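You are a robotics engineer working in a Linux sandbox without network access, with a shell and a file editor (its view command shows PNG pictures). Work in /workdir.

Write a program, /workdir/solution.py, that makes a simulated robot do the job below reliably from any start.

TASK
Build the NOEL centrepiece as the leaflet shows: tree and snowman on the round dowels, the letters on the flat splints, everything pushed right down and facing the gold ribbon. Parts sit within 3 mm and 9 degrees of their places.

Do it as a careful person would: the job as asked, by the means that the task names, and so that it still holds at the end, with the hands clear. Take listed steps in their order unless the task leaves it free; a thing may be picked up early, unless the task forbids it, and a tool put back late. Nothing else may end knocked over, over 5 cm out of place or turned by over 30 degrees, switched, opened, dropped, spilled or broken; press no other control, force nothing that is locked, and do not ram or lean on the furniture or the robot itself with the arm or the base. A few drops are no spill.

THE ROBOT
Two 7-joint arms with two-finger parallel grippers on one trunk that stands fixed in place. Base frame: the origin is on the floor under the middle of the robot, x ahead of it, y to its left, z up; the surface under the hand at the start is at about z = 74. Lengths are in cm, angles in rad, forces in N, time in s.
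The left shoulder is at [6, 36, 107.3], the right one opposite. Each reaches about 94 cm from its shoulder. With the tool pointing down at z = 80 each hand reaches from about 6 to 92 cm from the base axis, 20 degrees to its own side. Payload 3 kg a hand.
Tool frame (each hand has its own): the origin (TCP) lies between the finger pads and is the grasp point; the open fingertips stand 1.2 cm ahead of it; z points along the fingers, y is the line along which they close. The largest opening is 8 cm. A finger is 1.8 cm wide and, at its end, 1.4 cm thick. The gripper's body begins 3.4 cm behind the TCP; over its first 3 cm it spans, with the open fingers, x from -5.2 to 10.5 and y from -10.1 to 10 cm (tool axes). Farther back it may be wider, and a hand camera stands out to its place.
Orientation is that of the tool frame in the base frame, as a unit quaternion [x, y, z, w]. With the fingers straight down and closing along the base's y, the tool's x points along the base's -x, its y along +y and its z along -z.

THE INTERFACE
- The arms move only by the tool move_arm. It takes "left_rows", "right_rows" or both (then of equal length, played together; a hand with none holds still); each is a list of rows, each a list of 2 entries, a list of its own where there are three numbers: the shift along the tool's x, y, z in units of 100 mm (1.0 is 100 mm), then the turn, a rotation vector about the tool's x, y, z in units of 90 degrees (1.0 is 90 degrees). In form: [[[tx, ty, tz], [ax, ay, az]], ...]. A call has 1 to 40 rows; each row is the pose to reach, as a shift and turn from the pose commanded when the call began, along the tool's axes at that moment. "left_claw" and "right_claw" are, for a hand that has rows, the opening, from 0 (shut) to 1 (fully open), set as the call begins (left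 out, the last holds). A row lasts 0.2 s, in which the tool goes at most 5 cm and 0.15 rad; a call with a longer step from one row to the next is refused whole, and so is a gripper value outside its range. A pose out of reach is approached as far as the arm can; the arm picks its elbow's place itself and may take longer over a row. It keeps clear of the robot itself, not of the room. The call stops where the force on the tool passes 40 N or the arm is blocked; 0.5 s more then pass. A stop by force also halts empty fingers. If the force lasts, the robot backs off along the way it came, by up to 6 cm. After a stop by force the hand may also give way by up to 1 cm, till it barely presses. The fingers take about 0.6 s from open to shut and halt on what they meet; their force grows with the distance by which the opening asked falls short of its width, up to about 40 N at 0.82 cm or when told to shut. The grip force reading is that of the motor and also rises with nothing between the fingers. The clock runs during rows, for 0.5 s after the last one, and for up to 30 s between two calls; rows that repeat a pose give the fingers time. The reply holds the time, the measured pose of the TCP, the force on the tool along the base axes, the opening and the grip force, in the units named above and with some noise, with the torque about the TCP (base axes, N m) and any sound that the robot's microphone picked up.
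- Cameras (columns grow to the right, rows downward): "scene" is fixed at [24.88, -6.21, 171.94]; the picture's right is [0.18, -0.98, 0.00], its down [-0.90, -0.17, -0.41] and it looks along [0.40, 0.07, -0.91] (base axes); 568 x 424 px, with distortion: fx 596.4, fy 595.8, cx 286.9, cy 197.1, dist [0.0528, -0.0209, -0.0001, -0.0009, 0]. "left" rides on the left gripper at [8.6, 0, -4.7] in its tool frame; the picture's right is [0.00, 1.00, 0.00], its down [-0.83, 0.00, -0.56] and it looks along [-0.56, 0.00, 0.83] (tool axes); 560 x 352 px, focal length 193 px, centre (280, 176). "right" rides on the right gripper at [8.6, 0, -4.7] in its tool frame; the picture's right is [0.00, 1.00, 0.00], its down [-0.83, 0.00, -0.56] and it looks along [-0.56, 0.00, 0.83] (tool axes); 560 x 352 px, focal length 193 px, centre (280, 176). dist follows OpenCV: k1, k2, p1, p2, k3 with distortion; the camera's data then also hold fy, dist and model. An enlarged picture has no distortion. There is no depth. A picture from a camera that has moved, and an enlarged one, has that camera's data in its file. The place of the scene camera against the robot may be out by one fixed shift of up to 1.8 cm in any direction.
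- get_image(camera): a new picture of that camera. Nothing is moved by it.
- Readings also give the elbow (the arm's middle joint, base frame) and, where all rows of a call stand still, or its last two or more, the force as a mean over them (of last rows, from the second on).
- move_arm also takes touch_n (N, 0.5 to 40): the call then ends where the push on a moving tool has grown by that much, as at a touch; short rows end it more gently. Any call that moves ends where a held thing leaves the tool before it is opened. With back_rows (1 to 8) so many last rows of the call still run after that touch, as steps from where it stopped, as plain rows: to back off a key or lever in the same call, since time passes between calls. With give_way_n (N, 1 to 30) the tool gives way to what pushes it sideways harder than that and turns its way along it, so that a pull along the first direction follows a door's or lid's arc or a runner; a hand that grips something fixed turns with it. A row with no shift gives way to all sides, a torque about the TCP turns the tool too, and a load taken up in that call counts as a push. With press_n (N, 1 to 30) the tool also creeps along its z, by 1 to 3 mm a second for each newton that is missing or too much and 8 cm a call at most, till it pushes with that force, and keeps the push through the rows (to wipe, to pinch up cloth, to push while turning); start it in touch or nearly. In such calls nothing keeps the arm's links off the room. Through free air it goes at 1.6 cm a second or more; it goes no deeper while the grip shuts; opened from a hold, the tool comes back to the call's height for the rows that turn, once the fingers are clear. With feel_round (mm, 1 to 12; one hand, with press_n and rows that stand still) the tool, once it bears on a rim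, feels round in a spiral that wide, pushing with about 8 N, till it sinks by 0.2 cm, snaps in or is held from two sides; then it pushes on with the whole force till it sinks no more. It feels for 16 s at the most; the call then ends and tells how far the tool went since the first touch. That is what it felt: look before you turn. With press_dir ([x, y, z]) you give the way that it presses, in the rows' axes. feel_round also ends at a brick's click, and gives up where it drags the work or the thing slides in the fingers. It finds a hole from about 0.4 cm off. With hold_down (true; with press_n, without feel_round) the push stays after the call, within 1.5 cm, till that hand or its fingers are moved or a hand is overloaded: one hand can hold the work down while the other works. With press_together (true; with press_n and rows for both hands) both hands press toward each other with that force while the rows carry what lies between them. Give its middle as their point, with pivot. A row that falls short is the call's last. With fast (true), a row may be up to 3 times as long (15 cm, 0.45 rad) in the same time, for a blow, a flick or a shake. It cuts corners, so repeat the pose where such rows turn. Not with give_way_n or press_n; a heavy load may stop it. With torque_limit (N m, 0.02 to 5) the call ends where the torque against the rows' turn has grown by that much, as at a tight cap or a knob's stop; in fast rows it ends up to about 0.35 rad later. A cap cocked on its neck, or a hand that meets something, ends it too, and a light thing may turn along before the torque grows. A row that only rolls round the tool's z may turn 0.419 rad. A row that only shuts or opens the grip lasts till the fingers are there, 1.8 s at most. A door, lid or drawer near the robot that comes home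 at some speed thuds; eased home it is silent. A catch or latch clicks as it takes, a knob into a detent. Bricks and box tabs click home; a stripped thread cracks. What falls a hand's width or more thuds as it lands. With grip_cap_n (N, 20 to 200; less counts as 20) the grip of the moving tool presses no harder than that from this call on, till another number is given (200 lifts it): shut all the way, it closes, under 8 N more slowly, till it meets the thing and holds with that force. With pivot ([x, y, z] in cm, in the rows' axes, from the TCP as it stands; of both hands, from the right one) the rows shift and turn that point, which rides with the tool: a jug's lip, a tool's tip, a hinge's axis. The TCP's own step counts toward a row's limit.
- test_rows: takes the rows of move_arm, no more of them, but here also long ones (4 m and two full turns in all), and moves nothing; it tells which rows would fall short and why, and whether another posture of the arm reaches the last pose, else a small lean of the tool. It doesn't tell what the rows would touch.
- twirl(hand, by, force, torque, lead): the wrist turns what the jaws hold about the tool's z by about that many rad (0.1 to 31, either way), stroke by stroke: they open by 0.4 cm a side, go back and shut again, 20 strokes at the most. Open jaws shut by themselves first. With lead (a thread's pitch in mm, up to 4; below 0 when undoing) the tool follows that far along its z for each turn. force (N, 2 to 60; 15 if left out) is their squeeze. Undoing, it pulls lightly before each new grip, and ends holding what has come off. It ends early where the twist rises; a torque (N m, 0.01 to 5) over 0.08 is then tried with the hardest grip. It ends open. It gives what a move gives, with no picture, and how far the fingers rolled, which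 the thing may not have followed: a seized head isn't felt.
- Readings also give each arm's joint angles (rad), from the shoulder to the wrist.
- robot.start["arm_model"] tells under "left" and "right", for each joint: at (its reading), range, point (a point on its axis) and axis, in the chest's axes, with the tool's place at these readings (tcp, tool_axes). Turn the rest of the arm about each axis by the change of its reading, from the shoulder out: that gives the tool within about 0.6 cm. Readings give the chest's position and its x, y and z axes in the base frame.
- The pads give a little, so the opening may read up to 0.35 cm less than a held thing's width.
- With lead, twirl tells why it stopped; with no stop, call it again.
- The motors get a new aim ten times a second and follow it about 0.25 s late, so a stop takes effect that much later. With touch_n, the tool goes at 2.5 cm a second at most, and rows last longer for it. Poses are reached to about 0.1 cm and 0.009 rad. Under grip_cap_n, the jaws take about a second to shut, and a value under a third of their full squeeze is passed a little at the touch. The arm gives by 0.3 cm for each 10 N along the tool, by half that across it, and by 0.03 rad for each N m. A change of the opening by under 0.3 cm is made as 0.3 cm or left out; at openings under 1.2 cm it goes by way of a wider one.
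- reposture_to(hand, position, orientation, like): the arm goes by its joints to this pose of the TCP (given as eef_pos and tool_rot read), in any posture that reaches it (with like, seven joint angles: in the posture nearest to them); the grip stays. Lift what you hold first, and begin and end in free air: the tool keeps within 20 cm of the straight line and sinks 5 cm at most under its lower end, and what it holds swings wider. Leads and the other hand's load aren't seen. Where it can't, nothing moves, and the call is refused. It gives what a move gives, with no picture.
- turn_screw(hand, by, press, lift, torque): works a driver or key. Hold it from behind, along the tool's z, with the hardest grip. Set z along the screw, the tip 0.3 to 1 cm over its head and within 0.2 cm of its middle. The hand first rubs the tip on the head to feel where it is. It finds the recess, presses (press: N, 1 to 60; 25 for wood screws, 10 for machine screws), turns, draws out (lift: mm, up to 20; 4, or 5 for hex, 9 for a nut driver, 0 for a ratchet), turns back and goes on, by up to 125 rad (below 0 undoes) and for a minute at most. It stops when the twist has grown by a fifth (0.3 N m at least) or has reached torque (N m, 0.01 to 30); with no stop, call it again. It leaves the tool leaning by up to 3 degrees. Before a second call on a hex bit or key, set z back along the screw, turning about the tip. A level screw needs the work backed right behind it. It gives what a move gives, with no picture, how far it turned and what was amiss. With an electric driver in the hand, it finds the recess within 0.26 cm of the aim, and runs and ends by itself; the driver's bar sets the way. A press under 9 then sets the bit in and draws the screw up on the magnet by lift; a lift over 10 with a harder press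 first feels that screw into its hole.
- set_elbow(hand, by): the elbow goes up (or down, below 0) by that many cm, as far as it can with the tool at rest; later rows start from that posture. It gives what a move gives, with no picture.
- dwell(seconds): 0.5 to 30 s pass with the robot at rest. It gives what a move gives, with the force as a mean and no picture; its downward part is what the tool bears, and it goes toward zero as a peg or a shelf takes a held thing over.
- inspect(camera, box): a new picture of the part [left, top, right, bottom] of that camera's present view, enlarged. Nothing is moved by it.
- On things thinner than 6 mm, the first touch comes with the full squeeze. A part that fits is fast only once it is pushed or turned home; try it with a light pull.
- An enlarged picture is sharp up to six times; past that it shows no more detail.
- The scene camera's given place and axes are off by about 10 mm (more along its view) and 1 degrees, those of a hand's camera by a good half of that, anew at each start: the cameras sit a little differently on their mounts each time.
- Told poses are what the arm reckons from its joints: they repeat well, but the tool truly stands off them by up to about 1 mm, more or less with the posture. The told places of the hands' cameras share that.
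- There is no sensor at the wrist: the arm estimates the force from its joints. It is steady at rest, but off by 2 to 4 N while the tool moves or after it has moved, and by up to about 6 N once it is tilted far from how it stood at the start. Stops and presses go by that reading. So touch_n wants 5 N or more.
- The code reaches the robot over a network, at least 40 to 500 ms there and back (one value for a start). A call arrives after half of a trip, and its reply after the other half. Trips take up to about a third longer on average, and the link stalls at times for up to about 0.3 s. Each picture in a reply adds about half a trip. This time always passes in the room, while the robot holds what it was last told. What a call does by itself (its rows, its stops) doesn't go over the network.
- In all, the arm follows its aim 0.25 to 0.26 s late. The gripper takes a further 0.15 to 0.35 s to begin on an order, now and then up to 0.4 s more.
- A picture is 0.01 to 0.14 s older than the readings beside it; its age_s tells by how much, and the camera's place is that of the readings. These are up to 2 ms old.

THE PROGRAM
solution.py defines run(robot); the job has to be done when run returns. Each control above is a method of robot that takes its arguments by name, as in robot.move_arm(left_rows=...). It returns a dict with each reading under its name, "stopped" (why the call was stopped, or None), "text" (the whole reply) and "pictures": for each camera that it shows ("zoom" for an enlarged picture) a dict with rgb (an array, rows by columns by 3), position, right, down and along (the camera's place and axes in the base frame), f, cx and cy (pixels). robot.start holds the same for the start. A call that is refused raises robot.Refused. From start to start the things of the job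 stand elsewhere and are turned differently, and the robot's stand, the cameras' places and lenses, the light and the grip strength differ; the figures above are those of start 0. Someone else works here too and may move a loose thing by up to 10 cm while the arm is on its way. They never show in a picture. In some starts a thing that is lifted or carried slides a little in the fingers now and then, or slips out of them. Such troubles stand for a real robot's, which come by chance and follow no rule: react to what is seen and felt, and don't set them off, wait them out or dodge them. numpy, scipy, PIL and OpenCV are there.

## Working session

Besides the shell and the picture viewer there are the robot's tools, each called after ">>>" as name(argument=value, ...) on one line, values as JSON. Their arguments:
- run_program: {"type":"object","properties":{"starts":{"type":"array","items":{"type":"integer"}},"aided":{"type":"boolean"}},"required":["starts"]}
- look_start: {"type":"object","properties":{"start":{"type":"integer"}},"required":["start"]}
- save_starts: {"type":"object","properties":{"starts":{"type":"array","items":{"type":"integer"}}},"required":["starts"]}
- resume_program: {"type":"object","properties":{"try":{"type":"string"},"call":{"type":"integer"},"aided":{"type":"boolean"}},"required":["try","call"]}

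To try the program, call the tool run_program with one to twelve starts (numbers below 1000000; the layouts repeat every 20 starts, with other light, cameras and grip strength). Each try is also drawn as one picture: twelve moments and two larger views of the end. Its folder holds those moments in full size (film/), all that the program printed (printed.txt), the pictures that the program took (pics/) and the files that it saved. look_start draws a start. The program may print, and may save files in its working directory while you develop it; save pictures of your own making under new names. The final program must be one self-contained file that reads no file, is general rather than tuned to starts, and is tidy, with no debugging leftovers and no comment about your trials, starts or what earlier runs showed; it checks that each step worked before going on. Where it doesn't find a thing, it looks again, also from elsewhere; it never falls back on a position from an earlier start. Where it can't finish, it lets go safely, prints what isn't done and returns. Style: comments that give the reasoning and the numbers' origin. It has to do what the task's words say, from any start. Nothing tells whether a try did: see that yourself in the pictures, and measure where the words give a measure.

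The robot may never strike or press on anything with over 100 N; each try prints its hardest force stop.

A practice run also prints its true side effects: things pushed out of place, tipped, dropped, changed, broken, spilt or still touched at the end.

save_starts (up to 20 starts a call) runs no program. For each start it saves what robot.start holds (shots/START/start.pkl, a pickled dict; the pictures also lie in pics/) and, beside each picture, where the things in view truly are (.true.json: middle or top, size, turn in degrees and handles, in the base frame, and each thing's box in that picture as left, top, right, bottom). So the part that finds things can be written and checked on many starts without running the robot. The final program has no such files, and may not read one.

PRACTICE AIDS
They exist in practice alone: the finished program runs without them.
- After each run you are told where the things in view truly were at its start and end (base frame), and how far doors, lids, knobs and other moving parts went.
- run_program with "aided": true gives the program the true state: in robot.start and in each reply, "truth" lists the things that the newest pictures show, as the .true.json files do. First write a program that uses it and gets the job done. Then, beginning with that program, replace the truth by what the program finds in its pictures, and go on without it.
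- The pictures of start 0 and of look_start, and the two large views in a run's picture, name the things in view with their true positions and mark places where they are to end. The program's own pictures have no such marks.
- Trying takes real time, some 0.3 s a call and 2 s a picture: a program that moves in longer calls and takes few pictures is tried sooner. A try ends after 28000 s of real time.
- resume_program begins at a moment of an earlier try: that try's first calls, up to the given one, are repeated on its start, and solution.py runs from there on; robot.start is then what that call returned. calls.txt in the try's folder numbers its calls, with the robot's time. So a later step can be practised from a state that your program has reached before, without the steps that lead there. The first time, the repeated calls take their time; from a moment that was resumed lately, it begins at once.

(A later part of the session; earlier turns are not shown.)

View /workdir/runs/052_start81/film.png

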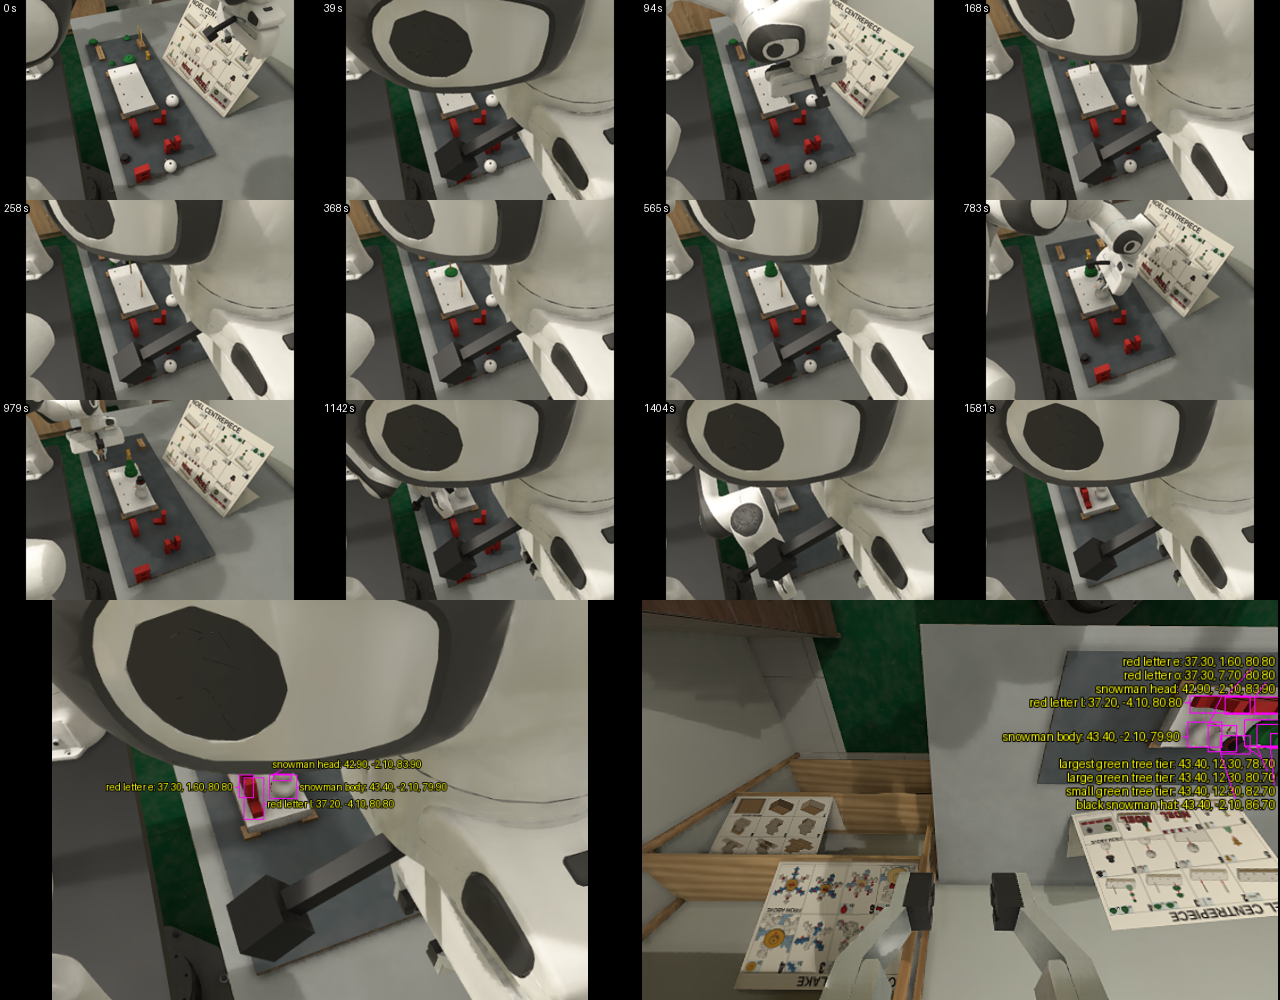

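```bash
cd /workdir/dev; cat src/e_bench.py
```

```text
# ---------------------------------------------------------------- what is on the table

UPRIGHT = [np.eye(3)]
LEANING = UPRIGHT + turns_about_z(turn(EX * 0.42), 8)  # a flat part may lie across the board's edge
ALL_ROUND = np.arange(24) * np.pi / 12
ACROSS, ALONG = (np.pi / 2, -np.pi / 2), (0, np.pi)  # closing on a part's front and back, or on its sides
PITCHES = np.radians((0, 12, -12, 24, -24, 36, -36, 48, -48, 58, -58))
HOLE_DEPTH = 2.1
MOST_TURN = 0.15  # the task's 9 degrees, less what a fit may be out

Grip = namedtuple("Grip", "tool width shut cost")  # the tool's pose in the part's frame


def grips(point, bearings, width, squash=None, cost=0.0, facing=0.0, pitches=PITCHES, short=0.0):
    """Ways to close across a width with the pads' middle at a point of a part, or so far short of it.
    Foam is squashed by so much; without a squash the jaws shut with their least force. Facing
    is the cost of a camera that can't see the part's front."""
    found = []
    for bearing, pitch in itertools.product(bearings, pitches):
        axes = turn(EZ * bearing) @ turn(EY * pitch) @ DOWN
        found.append(Grip(pose(point - (PAD_MIDDLE + short) * axes[:, 2], axes), width, width - squash if squash else 0,
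                          cost + facing * (1 - np.cos(bearing)) / 2))
    return found


def any_way(point, bearings, width, squash=None, cost=0.0, short=0.0):
    """Grips from all round their closing line, for a part that has fallen. Where it lies aslant,
    one finger would reach the ground first, so there are also some with just the fingertips."""
    return [grip for less in (0, 0.4)
            for grip in grips(point, bearings, width, squash, cost + 2 * less, pitches=ALL_ROUND, short=short + less)]


def along_line(point, line, *details):
    """The same for a closing line that need not be level in the part's frame."""
    return [grip._replace(tool=pose(point, turn(swing(EY, line))) @ grip.tool) for grip in any_way(np.zeros(3), (0,), *details)]


class Thing:
    """Something to be found in the pictures. Its pose is None as long as that is unknown."""

    def __init__(self, name, shape, stances):
        self.name, self.shape, self.stances = name, shape, stances
        self.pose = self.last_place = None
        self.mirages = []  # places where it seemed to be, until a closer look

    def place(self):
        """Where its middle is, or was last."""
        return self.last_place if self.pose is None else apply(self.pose, self.shape.middle)

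    def lose(self):
        self.last_place, self.pose = self.place(), None


class Part(Thing):
    """A piece of the kit. Its seat is in the plinth's frame, on a peg or in a hole. It fits in
    that many turns (symmetry), and may be let go that far over its seat to slide down (slide).
    Its grips serve to seat it, its spare grips only to take it up and pass it on."""

    def __init__(self, name, shape, stances, symmetry, holds, spares, seat, peg=None, slide=0.0, foam=True):
        super().__init__(name, shape, stances)
        self.symmetry, self.grips, self.spares, self.seat = symmetry, holds, spares, np.asarray(seat, float)
        self.peg, self.slide, self.foam = peg, slide, foam
        self.height, self.ball = shape.corners[:, 2].max(), shape.paint == "white"
        # How far it travels from its first touch of the peg or the hole to its seat.
        self.depth = peg.seat[2] + peg.height - self.seat[2] if peg else HOLE_DEPTH
        self.done = self.moved = False
        self.most_turn = 0.07 if self.ball else 0.11  # later work may turn it, and bar the way to a ball
        self.origin = None  # where it last stood on the board
        self.steps = self.aims = 0

    def turns(self, placed):
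        """The poses that look the same as this one."""
        return [pose(placed[:3, 3], placed[:3, :3] @ axes) for axes in turns_about_z(np.eye(3), self.symmetry)]

    def end_for_end(self, placed):
        """A stick looks the same that way round, too."""
        return placed @ pose(EZ * self.height, turn(EY * np.pi))

    def forgo(self, grip):
        """Drops a grip that has failed; there are many like it."""
        self.grips, self.spares = ([other for other in group if other is not grip] for group in (self.grips, self.spares))

    def fallen(self):
        return tilt_of(self.pose) > (0.3 if self.ball else 0.6)


def tier(name, shape, level, dowel):
    # The pads have to reach the rim, which is only 0.7 high. A deep squash squeezes big round
    # parts out sideways, so these get about 3 N. The palm meets the dowel before the lower tiers
    # are down: once they are 1.5 cm on, they slide the rest.
    width = 2 * shape.corners[:, 0].max()
    squash = min(0.18 * width, 0.8) if width > 3 else None
    holds = grips(EZ * 1.2, ALL_ROUND, width, squash) + grips(EZ * 1.45, ALL_ROUND, width, squash, 0.5)
    spares = any_way(EZ * 0.1, ALL_ROUND, width, squash or 0.5)
    return Part(name, shape, LEANING, 24, holds, spares, HOLES[0] + EZ * level, dowel, slide=7.3 - level)


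def ball(name, shape, level, dowel, slide):
    """A ball is held across its middle. Fallen, any line through it will do that misses its flat ends."""
    middle, width = shape.pieces[0].middle, 2 * shape.corners[:, 1].max()
    # The squeeze turns it to the nearest eighth of a turn from its front. With another part on it,
    # only the fingertips get at it, from far aside: that will do to turn it.
    holds = [grip for k, bearing in enumerate(ALL_ROUND) for grip in grips(middle, [bearing], width, 1.0, 2 * (k % 3 > 0), 0.8)]
    holds += grips(middle, ALL_ROUND[::3], width, 1.0, 5, pitches=PITCHES[-2:], short=0.8)
    spares = [grip for line in spiral(80) if abs(line[2]) < 0.8 for grip in along_line(middle, line, width, 1.0)]
    if shape is HEAD:  # the nose has to be between the pads, or beside them
        holds, spares = ([grip for grip in group if abs(grip.tool[0, 1]) < 0.72 or abs(grip.tool[0, 0]) > 0.55]
                         for group in (holds, spares))
    return Part(name, shape, UPRIGHT, 1, holds, spares, HOLES[1] + EZ * level, dowel, slide=slide)


def letter(name, shape, symmetry, splint, tops, sides):
    """A letter is seated by its faces at one of its tops. Its slot is only a fifth wider than the splint,
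    so the squash has to be slight. Under whole pads the foam then yields at 2 N and creeps out; with its
    top edge on the pads it keeps its shape, and is held with 5 N. By its sides (middle, height, width)
    it holds only with a squash that shortens its slot too much, unless they are close together."""
    holds = [grip for u in tops for z in (5.6, 5.9) for grip in grips((0, -u, z), ACROSS, 2.0, 0.15, 0.2 * abs(u) + z - 5.6)]
    inside = shape.core[np.unique(shape.core[:, 1:].round(), axis=0, return_index=True)[1]]
    spares = [grip for _, y, z in inside if z < 3 for grip in any_way((0, y, z), ACROSS, 2.0, 0.6)]
    spares += [grip for u in tops for line in (EZ, -EZ) for grip in along_line((0, -u, 3.1), line, 6.2, 0.85, 0.6, 0.3)]
    for u, z, width in sides:
        holds += grips((0, -u, z), ALONG, width, 0.15, 0.6) if width < 3 else []
        spares += any_way((0, -u, z), ALONG, width, 0.85 if width > 3 else 0.45, 0.3, short=0.3)
    stances = turns_about_z(np.eye(3), 30 // symmetry, 2 * np.pi / symmetry)
    return Part(name, shape, stances, symmetry, holds, spares, splint.seat + EZ * HOLE_DEPTH, splint)


def stick(name, shape, symmetry, holds, heights, hole, slide):
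    """Where it lies, the fingertips stop over it and feel the rest of their way down."""
    spares = [grip for z in heights for bearings, width in zip((ACROSS, ALONG), np.ptp(shape.corners, axis=0))
              for grip in grips(EZ * z, bearings, width, pitches=ACROSS, short=1.05)]
    return Part(name, shape, [], symmetry, holds, spares, hole - EZ * HOLE_DEPTH, slide=slide, foam=False)


def kit():
    """The parts in the leaflet's order. Among the splints and the letters that is free: the palm
    has no room beside the snowman, so the splint and the letter there are held by their sides,
    which needs an empty rack for the one and no neighbour for the other."""
    dowels = [stick(f"the {name}'s dowel", DOWEL, 24, grips(EZ * 8.8, ALL_ROUND, 0.6), (3.5, 5, 2), hole, 0.5)
              for name, hole in zip(("tree", "snowman"), HOLES)]
    splint_holds = grips(EZ * 3.0, ACROSS, 0.3) + grips(EZ * 3.0, ALONG, 0.8, cost=0.8)
    n, o, e, l = (stick(f"the {name}'s splint", SPLINT, 2, splint_holds, (0.4,), hole, 0.6)
                  for name, hole in zip("NOEL", HOLES[2:]))
    tiers = [tier(f"the {size} tier", shape, 2 * k, dowels[0])
             for k, (size, shape) in enumerate(zip(("largest", "large", "small", "smallest"), TIERS))]
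    star = Part("the star", STAR, turns_about_z(np.eye(3), 12, np.pi), 2,
                [grip for y, z in ((0, 3.2), (0, 3.7), (0.7, 3.4), (-0.7, 3.4))
                 for grip in grips((0, y, z), ACROSS, 1.0, cost=abs(y) + z - 3.2)],
                any_way(EZ * 0.7, np.add.outer(ALONG, (0, 0.1, -0.1)).ravel(), 2.24, short=0.35) + any_way(EZ * 0.2, ACROSS, 2.0, cost=0.3),
                HOLES[0] + EZ * 8, dowels[0], foam=False)
    body, head = ball("the body", BODY, 0, dowels[1], 4.0), ball("the head", HEAD, 4.5, dowels[1], 0.5)
    hat = Part("the hat", HAT, LEANING, 24,
               grips(EZ * 1.4, ALL_ROUND, 2.22) + grips(EZ * 1.7, ALL_ROUND, 2.22, cost=0.3),
               any_way(EZ * -0.25, ALL_ROUND, 3.4, 0.7) + any_way(EZ * 1.6, ALL_ROUND, 2.22, cost=0.2),
               HOLES[1] + EZ * 8, dowels[1])
    return [*dowels, *tiers, star, body, head, hat, o, n, e, l,
            letter("the N", LETTER_N, 1, n, (0, 3.6), ((1.8, 5.0, 5.1), (1.8, 1.5, 5.1))),
            letter("the L", LETTER_L, 1, l, (-1.4,), ((-1.4, 5.2, 1.6), (0, 0.75, 4.4), (-1.4, 2.6, 1.6))),
            letter("the O", LETTER_O, 2, o, (0, -0.8, 0.8), ((0, 4.0, 5.1), (0, 2.2, 5.1))),
            letter("the E", LETTER_E, 1, e, (0, -1.35, 1.35), ((0, 5.3, 4.5), (0, 0.75, 4.5)))]


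def overlap(a, b):
    """Whether two (shape, pose) pairs claim the same room. A thin shape also fits just inside
    the edge of a thick one of its paint, as a splint does in its rack."""
    (one, here), (other, there) = a, b
    middle = apply(inverse(there) @ here, one.middle)
    if np.linalg.norm(middle - other.middle) > one.radius + other.radius:
        return False
    return (other.holds(apply(inverse(there) @ here, one.core)) or one.holds(apply(inverse(here) @ there, other.core))
            or len(one.pieces) == 1 and any(piece.paint == one.paint and piece.distance(middle) < 0.05 for piece in other.pieces))


class Bench:
    """Where everything stands, as last seen."""
    CELL = 0.3
    SURE = 0.45  # a shape is there if this share of its edges shows; chance gives up to about a third

    def __init__(self, plinth):
        self.frame = pose(plinth[:3, 3], turn(EZ * yaw_of(plinth)))
        self.parts = kit()
        self.leaflet = Thing("the leaflet", LEAFLET, [turn(EZ * yaw) for yaw in np.radians(np.arange(-21, 22, 1.5))])
        stances = turns_about_z(np.eye(3), 18, np.pi)
        # Each rack with what it holds and where.
        self.racks = [(Thing("the dowels' rack", DOWEL_RACK, stances), DOWEL, (1.92, -1.92)),
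                      (Thing("the splints' rack", SPLINT_RACK, stances), SPLINT, (-3.9, -1.3, 1.3, 3.9))]
        self.things = [self.leaflet, *(rack for rack, _, _ in self.racks), *self.parts]

    def solids(self, *but):
        """The shape and pose of all that is known."""
        return [(BOARD, self.frame), (PLINTH, self.frame)] + [
            (thing.shape, thing.pose) for thing in self.things if thing.pose is not None and thing not in but]

    def relief(self, *but):
        return Relief(self.solids(*but), self.frame[2, 3] + TABLE_TOP)

    def off_board(self, points):
        """How far points lie outside the board, seen from above; below 0 if they are over it."""
        return np.max(np.abs(apply(inverse(self.frame), points)[..., :2] - (3, 0)) - (15, 38), -1)

    def cells(self, low, high, cell):
        """Points on the table, the board and the plinth, in a rectangle of the plinth's frame."""
        grid = np.mgrid[low[0]:high[0]:cell, low[1]:high[1]:cell, :1].reshape(3, -1).T
        off_board, off_plinth = self.off_board(apply(self.frame, grid)), np.max(np.abs(grid[:, :2]) - (6.2, 12.8), 1)
        levels = ((TABLE_TOP, off_board > -1), (BOARD_TOP, (off_board < 1) & (off_plinth > 0)), (0, off_plinth < 1))
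        return apply(self.frame, np.vstack([grid[where] + EZ * z for z, where in levels]))

    def seat(self, part):
        return self.frame @ pose(part.seat)

    def loose_near(self, part, distance):
        """The parts near one that stand free on the table."""
        return [other for other in self.parts if other.stances and not other.done and other is not part
                and other.pose is not None and np.linalg.norm(other.place() - part.place()) < distance]

    def turned(self, part):
        """How far a part is from facing the ribbon."""
        return min(abs(wrap(yaw_of(p) - yaw_of(self.frame))) for p in part.turns(part.pose)) if part.symmetry < 3 else 0

    def threaded(self, part):
        """Whether a part is on its peg or in its hole. A letter that is back to front has to come off again."""
        x, y, z = apply(inverse(self.frame), part.pose[:3, 3]) - part.seat
        return (np.hypot(x, y) < 0.7 and -0.5 < z < part.depth - 0.2 and tilt_of(part.pose) < 0.35
                and (part.shape.paint != "red" or self.turned(part) < 1))

    def fit(self, thing, guess, views, **options):
        return fit(thing.shape, guess, views, self.solids(thing, self.leaflet)[1:], **options)

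    def rests(self, shape, placed, relief):
        """Whether a shape lies on what is under it, with its weight between the points that bear."""
        points = apply(placed, shape.skin)
        gaps = points[:, 2] - relief.heights(points, 0.125)
        bearing = points[gaps < max(gaps.min(), -0.2) + 0.25] - points.mean(0)
        return gaps.min() < 0.5 and (bearing @ lathe([(1, 0)], 12).T).max(0).min() > -0.15

    def guesses(self, thing, cells, views):
        """Rough poses, in batches from the likely to the unlikely. A part that has gone from where it was
        may have fallen on any side, or against something, and seldom lands far off."""
        shape, standing = thing.shape, search(thing.shape, thing.stances, cells, views)
        if thing not in self.parts or thing.last_place is None or thing.ball:
            yield standing
            return
        near = np.linalg.norm((cells - thing.last_place)[:, :2], axis=1) < 18
        lying = stances_on(resting_sides(shape), shape, thing.symmetry)
        yield standing + search(shape, lying, cells[near], views)
        yield search(shape, stances_on(spiral(80), shape, thing.symmetry), cells[near], views)
        yield search(shape, lying, cells[~near], views)

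    def candidates(self, thing, cells, views):
        """Scored poses for a thing that clash with nothing known."""
        shape, relief, found = thing.shape, self.relief(), []
        for batch in self.guesses(thing, cells, views):
            for guess in batch:
                chosen = best_views(views, apply(guess, shape.middle))
                placed, score, seen = self.fit(thing, guess, chosen, spread=(0.5, 0.5, 0.5, 0.2, 0.2, 0.2))
                score -= 0.15 * (not self.rests(shape, placed, relief))
                if (score > self.SURE and seen > 3 * shape.radius
                        and not any(overlap((shape, placed), solid) for solid in self.solids())
                        and not any(np.linalg.norm(apply(placed, shape.middle) - place) < 1 for place in thing.mirages)):
                    found.append((score, thing, placed))
            if any(entry[0] > 1.6 * self.SURE for entry in found):
                break
        return sorted(found, key=lambda entry: -entry[0])[:6]

    def find_leaflet(self, views):
        cells = self.cells((24, -20), (44, 20), 0.5)
        fits = [fit(LEAFLET, guess, views, reaches=(1, 0.6, 0.3, 0.2), spread=(1, 1, 0.1, 0.005, 0.005, 0.05))
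                for guess in search(LEAFLET, self.leaflet.stances, cells, views, tile=40)]
        placed, score, _ = max(fits, key=lambda entry: entry[1], default=(None, 0, 0))
        if score > self.SURE:
            self.leaflet.pose = placed

    def find_in_racks(self, views):
        for rack, shape, places in self.racks:
            sticks = [part for part in self.parts if part.shape is shape]
            for guess in (rack.pose @ pose((0, y, 0)) for y in places if rack.pose is not None):
                missing = next((part for part in sticks if part.pose is None), None)
                if missing and not any(part.pose is not None and overlap((shape, guess), (shape, part.pose)) for part in sticks):
                    placed, score, _ = self.fit(missing, guess, best_views(views, apply(guess, shape.middle)),
                                                spread=(0.1, 0.1, 0.1, 0.04, 0.04, 0.05), pivot=np.zeros(3))
                    if score > self.SURE:
                        missing.pose = placed

    def find_on_seats(self, views):
        """A part that was lost sight of may be on its seat after all."""
        for part in self.parts:
            if part.pose is None and part.last_place is not None and (not part.peg or part.peg.done):
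                chosen = best_views(views, apply(self.seat(part), part.shape.middle))
                fits = [self.fit(part, shifted(self.seat(part), EZ * z), chosen, spread=(0.2, 0.2, 0.3, 0.05, 0.05, 0.15))
                        for z in np.arange(0, part.depth, 0.5)]
                placed, score, seen = max(fits, key=lambda entry: entry[1])
                if score > 1.3 * self.SURE and seen > 3 * part.shape.radius:
                    part.pose = self.refined(part, placed, chosen)[0]

    def find(self, views):
        """Looks for all that is missing. A small letter or tier also fits on a bigger one, so things of
        one paint are shared out among their candidates together."""
        if self.leaflet.pose is None:
            self.find_leaflet(views)
        # Whatever moved one thing may have moved others. Past 35 cm a view is out by more than they may have.
        for thing in self.things[1:]:
            if thing.pose is not None and thing.stances and not getattr(thing, "done", False):
                near = [view for view in best_views(views, thing.place()) if view.scale(thing.place()) > view.f / 35]
                self.refit(thing, near * (len(near) > 1), False)
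        self.find_on_seats(views)
        self.find_in_racks(views)
        missing = [thing for thing in self.things[1:] if thing.pose is None and (thing.stances or thing.last_place is not None)]
        ground = self.cells((-18, -50), (32, 50), self.CELL)
        tops = np.c_[ground[:, :2], self.relief(self.leaflet).heights(ground)]  # what falls may land on another thing
        ground = np.vstack([ground, tops[tops[:, 2] > ground[:, 2] + 1]])
        for paint in dict.fromkeys(thing.shape.paint for thing in missing):
            cells = painted_cells(paint, ground, views, self.CELL, self.solids())
            options = [self.candidates(thing, cells, views) for thing in missing if thing.shape.paint == paint]
            shares = ([entry for entry in share if entry] for share in itertools.product(*([*o, None] for o in options)))
            for share in sorted(shares, key=lambda share: -sum(entry[0] for entry in share)):
                if not any(overlap((a.shape, here), (b.shape, there))
                           for (_, a, here), (_, b, there) in itertools.combinations(share, 2)):
                    for _, thing, placed in share:
                        thing.pose = placed
                    break
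        for thing in (thing for thing in missing if thing.pose is not None):
            thing.pose = self.settled(thing, self.refined(thing, thing.pose, best_views(views, thing.place()))[0])
        self.find_in_racks(views)

    def refined(self, thing, placed, views):
        """A pose that is nearly right, fitted closely, and its score."""
        def closely(guess):
            return self.fit(thing, guess, views, reaches=(0.25, 0.15, 0.1), spread=(0.2, 0.2, 0.2, 0.1, 0.1, 0.1), slack=0.03)[:2]

        shape = thing.shape
        if shape.paint == "red":  # half a turn out, a letter still fits with two thirds of its edges
            twins = [closely(placed @ pose(shape.middle, turn(half)) @ pose(-shape.middle)) for half in np.pi * np.eye(3)]
            placed = max((placed, closely(placed)[1] + 0.03), *twins, key=lambda entry: entry[1])[0]
        if shape.paint in ("white", "red"):  # a ball over its hole is on its dowel
            placed = best_turn(shape, placed, views, self.solids(thing), np.hypot(*(placed - self.seat(thing))[:2, 3]) < 0.7)
        return closely(placed)

    @staticmethod
    def settled(thing, placed):
        """A thing that seems to lean by under 7 degrees stands upright. A round one that doesn't
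        is taken to have its y axis level, as its grips are laid out from there."""
        if not thing.stances and placed[2, 2] < 0:
            placed = thing.end_for_end(placed)
        axes, up = placed[:3, :3], placed[:3, 2]
        if tilt_of(placed) < 0.12:
            axes = turn(EZ * yaw_of(placed))
        elif getattr(thing, "symmetry", 1) > 2:
            level = unit(np.cross(EZ, up + 1e-6 * EX))
            axes = np.c_[np.cross(level, up), level, up]
        return squared(pose(apply(placed, thing.shape.middle), axes) @ pose(-thing.shape.middle))

    def refit(self, thing, views, close=True):
        """Fits a thing where it last stood. Returns whether it is there; one that is hidden is taken to be."""
        placed, score, seen = self.fit(thing, thing.pose, views, spread=(0.3, 0.3, 0.07, 0.03, 0.03, 0.1), slack=0.02)
        if seen > 2 * thing.shape.radius:
            if score < 0.75 * self.SURE:
                thing.lose()
            elif close or gap(placed, thing.pose)[0] > 0.3:
                thing.pose = placed
        return thing.pose is not None

    def faults(self, part):
        """What is wrong with a part's pose. A fit may be out by 2 mm, and nothing on its peg is as far off as 3."""
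        off = apply(inverse(self.frame), part.place()) - part.seat - part.shape.middle
        return [text for text, wrong in (("not pushed down", abs(off[2]) > 0.3), ("off its place", np.hypot(*off[:2]) > 0.45),
                                         ("turned", self.turned(part) > part.most_turn), ("leaning", tilt_of(part.pose) > 0.14)) if wrong]
```

```bash
cd /workdir/dev; cat src/f_plan.py; grep examine ../runs/052_start81/log.txt | tail -12 | cut -c1-200
```

```text
# ---------------------------------------------------------------- choosing a grip

# Start and goal are the part's poses. The hand opens to `opening`, and lets go `rise` over the goal.
# A plan whose goal is its start only takes the part up, to pass it to the other hand.
Plan = namedtuple("Plan", "cost arm part grip opening start goal rise")
TOUCH, GAP = 0.25, 0.18  # the hand keeps at least this far from things: sideways, and over them
LET_GO = 0.3  # how far each finger opens past a part to let it go
STAND_OFF = 18  # a hand that has drawn back so far is clear of the other one, however that is turned
MEETING = (54, 0, 105)  # between the shoulders, and half a palm's length over the finished tree


def crowding(relief, points):
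    """A cost for coming close to things."""
    return sum(cost for berth, cost in ((0.5, 1.0), (0.75, 0.4), (1.25, 0.2)) if relief.rise(points, berth) > 0)


def trail(points, step):
    """Points of a hand, with where they are as it comes or leaves along its fingers."""
    return np.vstack([points - EZ * step * k for k in range(3)])


def by_cost(plans):
    return sorted((plan for plan in plans if plan.cost < np.inf), key=lambda plan: plan.cost)


class Planner:
    """Weighs the ways to take one part from one pose to another."""

    def __init__(self, bench, arms, part, *without):
        self.bench, self.arms, self.part = bench, arms, part
        self.around = bench.relief(part, *without)
        self.hands, self.releases, self.seatings = {}, {}, {}

    def hand(self, tool, *openings):
        if openings not in self.hands:
            self.hands[openings] = hand_points(*openings)
        return apply(tool, self.hands[openings])

    def has_room(self, tool, grip, opening, itself, margin=1.0):
        """Whether the hand can get round the part and close, with a share of its usual margins."""
        points, closed = self.hand(tool, opening), self.hand(tool, grip.width)
        return max(self.around.rise(points, margin * TOUCH), self.around.rise(closed, 0), itself.rise(points, 0)) < -margin * GAP

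    def grasps(self, start, grips):
        """A plan to take the part up from a pose, for each arm and each of the grips that has room."""
        itself, found = Relief([(self.part.shape, start)], 0), []
        for grip in grips:
            tool, options = start @ grip.tool, []
            for room, cost in ((0.7, 0), (0.4, 0.5)) if -tool[2, 2] > np.cos(STEEPEST) else ():
                opening = min(grip.width + 2 * room, FULL_OPENING)
                if self.has_room(tool, grip, opening, itself):
                    options.append((grip.cost + cost + crowding(self.around, self.hand(tool, opening)), opening))
            if options:
                cost, opening = min(options)
                found += [Plan(cost + arm.strain(tool), arm, self.part, grip, opening, start, start, 0) for arm in self.arms]
        return by_cost(found)

    def release(self, arm, tool, grip, slide):
        """The cost of letting go with the tool at a pose, and how far it has to stay above that."""
        key = (np.round(tool, 2) + 0.0).tobytes(), grip.width, slide
        if key not in self.releases:
            points = self.hand(tool, grip.width, grip.width + 2 * LET_GO)
            rise = max(self.around.rise(points, TOUCH) + GAP, 0)
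            cost = 0.1 * rise + crowding(self.around, points + EZ * (rise + GAP)) if rise <= slide else np.inf
            self.releases[key] = {other: (cost + other.strain(shifted(tool, EZ * rise)), rise) for other in self.arms}
        return self.releases[key][arm]

    def plans(self, grasps, goals, slide=0.0):
        """The ways from any of the grasps to any of the goals, the best first."""
        found = []
        for plan, goal in itertools.product(grasps, goals):
            if -(goal @ plan.grip.tool)[2, 2] > np.cos(STEEPEST):
                cost, rise = self.release(plan.arm, goal @ plan.grip.tool, plan.grip, slide)
                found.append(plan._replace(cost=plan.cost + cost, goal=goal, rise=rise))
        return by_cost(found)

    def seating(self, grasps):
        return self.plans(grasps, self.part.turns(self.bench.seat(self.part)), self.part.slide)

    def to_seat(self, start):
        return self.seating(self.grasps(start, self.part.grips))

    def free_spots(self, count=4):
        """Points on the board with the most room round them, near ones first, 5 cm apart or more."""
        bench = self.bench
        cells = apply(bench.frame, np.mgrid[-8:15:1.0, -34:35:1.0, BOARD_TOP:0:9].reshape(3, -1).T)
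        vacant = np.uint8(self.around.grown[0] < cells[0, 2] + 0.1)
        room = cv2.distanceTransform(vacant, cv2.DIST_L2, 5)[tuple(self.around.cells(cells).T)] * Relief.CELL
        merit = np.minimum(room, 7) - 0.1 * np.linalg.norm(cells - self.part.place(), axis=1)
        spots = []
        for k in np.argsort(-merit):
            if room[k] > 4 and len(spots) < count and all(np.linalg.norm(cells[k] - spot) >= 5 for spot in spots):
                spots.append(cells[k])
        return spots

    def stood_on(self, spot):
        """The part standing on a spot, in eight turns."""
        return [self.part.shape.set_on(spot, axes) for axes in turns_about_z(np.eye(3), 8)]

    # ------------------------------------------------------------ where no grip has room

    def ways_out(self):
        """(cost, shift) for the straight ways on which the part can slide, those that end in the open first."""
        points, found = apply(self.part.pose, self.part.shape.skin), []
        ground = points[:, 2].min()
        for way in lathe([(1, 0)], 16):
            for length in range(1, 3 if self.part.ball else 7):  # a ball would roll out from under the fingers
                moved = points + way * length
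                # The table may end a few cm past the board.
                here, there = (self.bench.off_board(p.mean(0)) for p in (points, moved))
                if self.around.rise(moved, 0) > 0.3 or there > max(here, 2.5):
                    break
                tight = sum(self.around.heights(moved, berth).max() > ground + 0.4 for berth in (1, 2, 3))
                falls = self.around.heights(moved).min() < ground - 0.4
                found.append((tight + 1.5 * falls + 0.1 * abs(length - 3), way * length))
        return sorted(found, key=lambda entry: entry[0])

    def touches(self):
        """(cost, arm, tool pose) for the ways to set the shut fingertips on the part, over its weight if they can."""
        itself, found = Relief([(self.part.shape, self.part.pose)], 0), []
        weight = apply(self.part.pose, self.part.shape.skin.mean(0))
        sole = np.mgrid[-0.6:0.7:0.2, -1.2:1.3:0.2, 1.2:2].reshape(3, -1).T  # the fingers' ends, less a rim of 3 mm
        for shift, yaw, lean in itertools.product(np.mgrid[-1.2:1.3:0.6, -1.2:1.3:0.6, :1].reshape(3, -1).T, ALL_ROUND[::2],
                                                  (0 * EX, *lathe([(0.3, 0)], 4))):
            tool = tool_pose(weight + shift, yaw, lean)
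            tool = shifted(tool, EZ * itself.rise(self.hand(tool, 0), 0))
            points = apply(tool, sole)
            bearing = points[points[:, 2] - itself.heights(points) < 0.15]
            if len(bearing) and self.around.rise(self.hand(tool, 0), TOUCH) < 0:
                cost = np.linalg.norm((bearing.mean(0) - weight)[:2]) + 2 / len(bearing) + crowding(self.around, self.hand(tool, 0) + EZ * GAP)
                found += [(cost + arm.strain(tool), arm, tool) for arm in self.arms]
        return sorted((entry for entry in found if entry[0] < np.inf), key=lambda entry: entry[0])

    def sweeps(self, tool, shift):
        """Whether the shut hand has room all along a shift."""
        return all(self.around.rise(self.hand(tool, 0) + share * shift, TOUCH) < 0 for share in np.linspace(0, 1, 5))

    def drags(self):
        """(arm, tool pose, shift) for the ways to drag the part under the fingertips, the best first."""
        pairs = itertools.product(self.ways_out(), self.touches()[:40])
        for (_, shift), (_, arm, tool) in sorted(pairs, key=lambda pair: pair[0][0] + pair[1][0]):
            if self.sweeps(tool, shift):
                yield arm, tool, shift

    def pushes(self):
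        """The same for the ways to push it from behind, in line with its weight and 5 mm over its ground."""
        itself, points = Relief([(self.part.shape, self.part.pose)], 0), apply(self.part.pose, self.part.shape.skin)
        tools = [tool_pose(points.mean(0), yaw, lean) for lean in (0 * EX, *lathe([(0.4, 0)], 4)) for yaw in ALL_ROUND[::3]]
        tools = [shifted(tool, EZ * (points[:, 2].min() + 0.5 - self.hand(tool, 0)[:, 2].min())) for tool in tools]
        for (_, shift), tool in itertools.product(self.ways_out(), tools):
            starts = (shifted(tool, -back * unit(shift)) for back in np.arange(2, 7, 0.25))
            start = next((start for start in starts if itself.rise(self.hand(start, 0), TOUCH) < 0), None)
            if start is not None and self.sweeps(start, shift + 2 * TOUCH * unit(shift)):
                yield min(self.arms, key=lambda arm: arm.strain(start)), start, shift + 2 * TOUCH * unit(shift)

    # ------------------------------------------------------------ from hand to hand

    def takers(self, giver, grip, held, margin):
        """Plans by which the other hand can take the part out of a grip and seat it, the best first."""
        part, taker = self.part, next(arm for arm in self.arms if arm is not giver)
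        if taker not in self.seatings:
            plans = self.seating([Plan(g.cost, taker, part, g, g.width + 1.2, None, None, 0) for g in part.grips])
            self.seatings[taker] = by_cost({id(plan.grip): plan for plan in reversed(plans)}.values())
        fingers = KDTree(trail(finger_points(grip.shut or grip.width, grip.width + 2 * LET_GO), 1.5))
        body = KDTree(trail(HAND_SKIN, 3))
        for plan in self.seatings[taker]:
            tool = held @ plan.grip.tool
            if tool[2, 2] < 0.2:  # the hands come from sides that are about a right angle apart, or more
                tips = apply(tool, trail(finger_points(plan.opening, plan.grip.shut or plan.grip.width), 1.5))
                # Each tool stands 1 mm off its reading, and 0.01 rad, which tells at the palms' ends.
                if not any(np.isfinite(tree.query(points, distance_upper_bound=berth + margin)[0]).any() for tree, points, berth in (
                        (fingers, tips, 0.25), (body, tips, 0.5), (fingers, apply(tool, HAND_SKIN), 0.5),
                        (body, apply(tool, trail(HAND_SKIN, 3)), 0.6))):
                    if part.shape.distance(apply(plan.grip.tool, trail(hand_points(plan.opening), 1.5))).min() > 0.15:
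                        yield plan

    def meetings(self, giver, grip, held, margin=0.0):
        """(cost, the giver's tool pose, the taker's plan) for the ways to meet, the easiest first.
        Each hand points towards the other, so that the arms don't cross."""
        found = []
        for plan in itertools.islice(self.takers(giver, grip, held, margin), 8):
            for lean, bearing, yaw in itertools.product(np.arange(0.3, 1.6, 0.21), (0, 0.4), ALL_ROUND):
                mine = tool_pose(MEETING, yaw, turn(EZ * bearing * giver.side) @ EX * -lean * giver.side)
                theirs = mine @ held @ plan.grip.tool
                if theirs[1, 2] * giver.side > 0.25 and theirs[0, 2] > -0.2:
                    strain = sum(arm.strain(tool @ pose(EZ * -back), 1.6, 0.9)
                                 for arm, tool in ((giver, mine), (plan.arm, theirs)) for back in (0, STAND_OFF))
                    found.append((plan.cost + 0.15 * strain, mine, plan))
        return sorted((entry for entry in found if entry[0] < np.inf), key=lambda entry: entry[0])

    def relays(self):
        """Plans to take a fallen part up so that the other hand can get at it, the best first."""
        part = self.part
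        starts = [part.pose] if part.stances else [part.pose, part.end_for_end(part.pose)]
        plans = by_cost(plan for start in starts if part.fallen() for plan in self.grasps(start, part.spares))
        for margin, plan in itertools.product((0.3, 0), plans[:60]):  # the part may shift as the jaws close
            if self.meetings(plan.arm, plan.grip, inverse(plan.grip.tool), margin):
                yield plan
1177  1462   examine the largest tier (array([ 0.1 ,  0.18, -0.04]), 'yaw -14.4 tilt 0.2') [177] sc 0.93 seen 24
1186  1468   examine the large tier (array([ 0.08,  0.18, -0.01]), 'yaw 104.5 tilt 0.3') [178] sc 0.84 seen 39
1195  1475   examine the small tier (array([0.09, 0.18, 0.  ]), 'yaw -30.7 tilt 0.1') [179] sc 0.80 seen 33
1204  1481   examine the smallest tier (array([ 0.07,  0.19, -0.01]), 'yaw -14.7 tilt 0.2') [180] sc 0.75 seen 20
1213  1487   examine the star (array([ 0.02,  0.19, -0.01]), 'yaw 1.3 tilt 0.1') [181] sc 0.80 seen 71
1234  1512   examine the body (array([ 0.12,  0.19, -0.03]), 'yaw -0.2 tilt 0.8') [182] sc 0.72 seen 112
1255  1538   examine the head (array([ 0.14,  0.19, -0.04]), 'yaw -0.1 tilt 0.6') [183] sc 0.83 seen 97
1264  1546   examine the hat (array([ 0.16,  0.18, -0.08]), 'yaw 0.5 tilt 0.6') [184] sc 0.91 seen 68
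1273  1553   examine the N (array([ 0.12,  0.12, -0.08]), 'yaw -0.2 tilt 0.0') [185] sc 0.95 seen 102
1282  1560   examine the L (array([ 0.16,  0.09, -0.1 ]), 'yaw -0.1 tilt 0.2') [186] sc 0.94 seen 66
1291  1567   examine the O (array([ 0.15,  0.18, -0.1 ]), 'yaw 179.8 tilt 0.1') [187] sc 0.95 seen 87
1300  1573   examine the E (array([ 0.17,  0.17, -0.09]), 'yaw -0.3 tilt 0.1') [188] sc 0.97 seen 88
```

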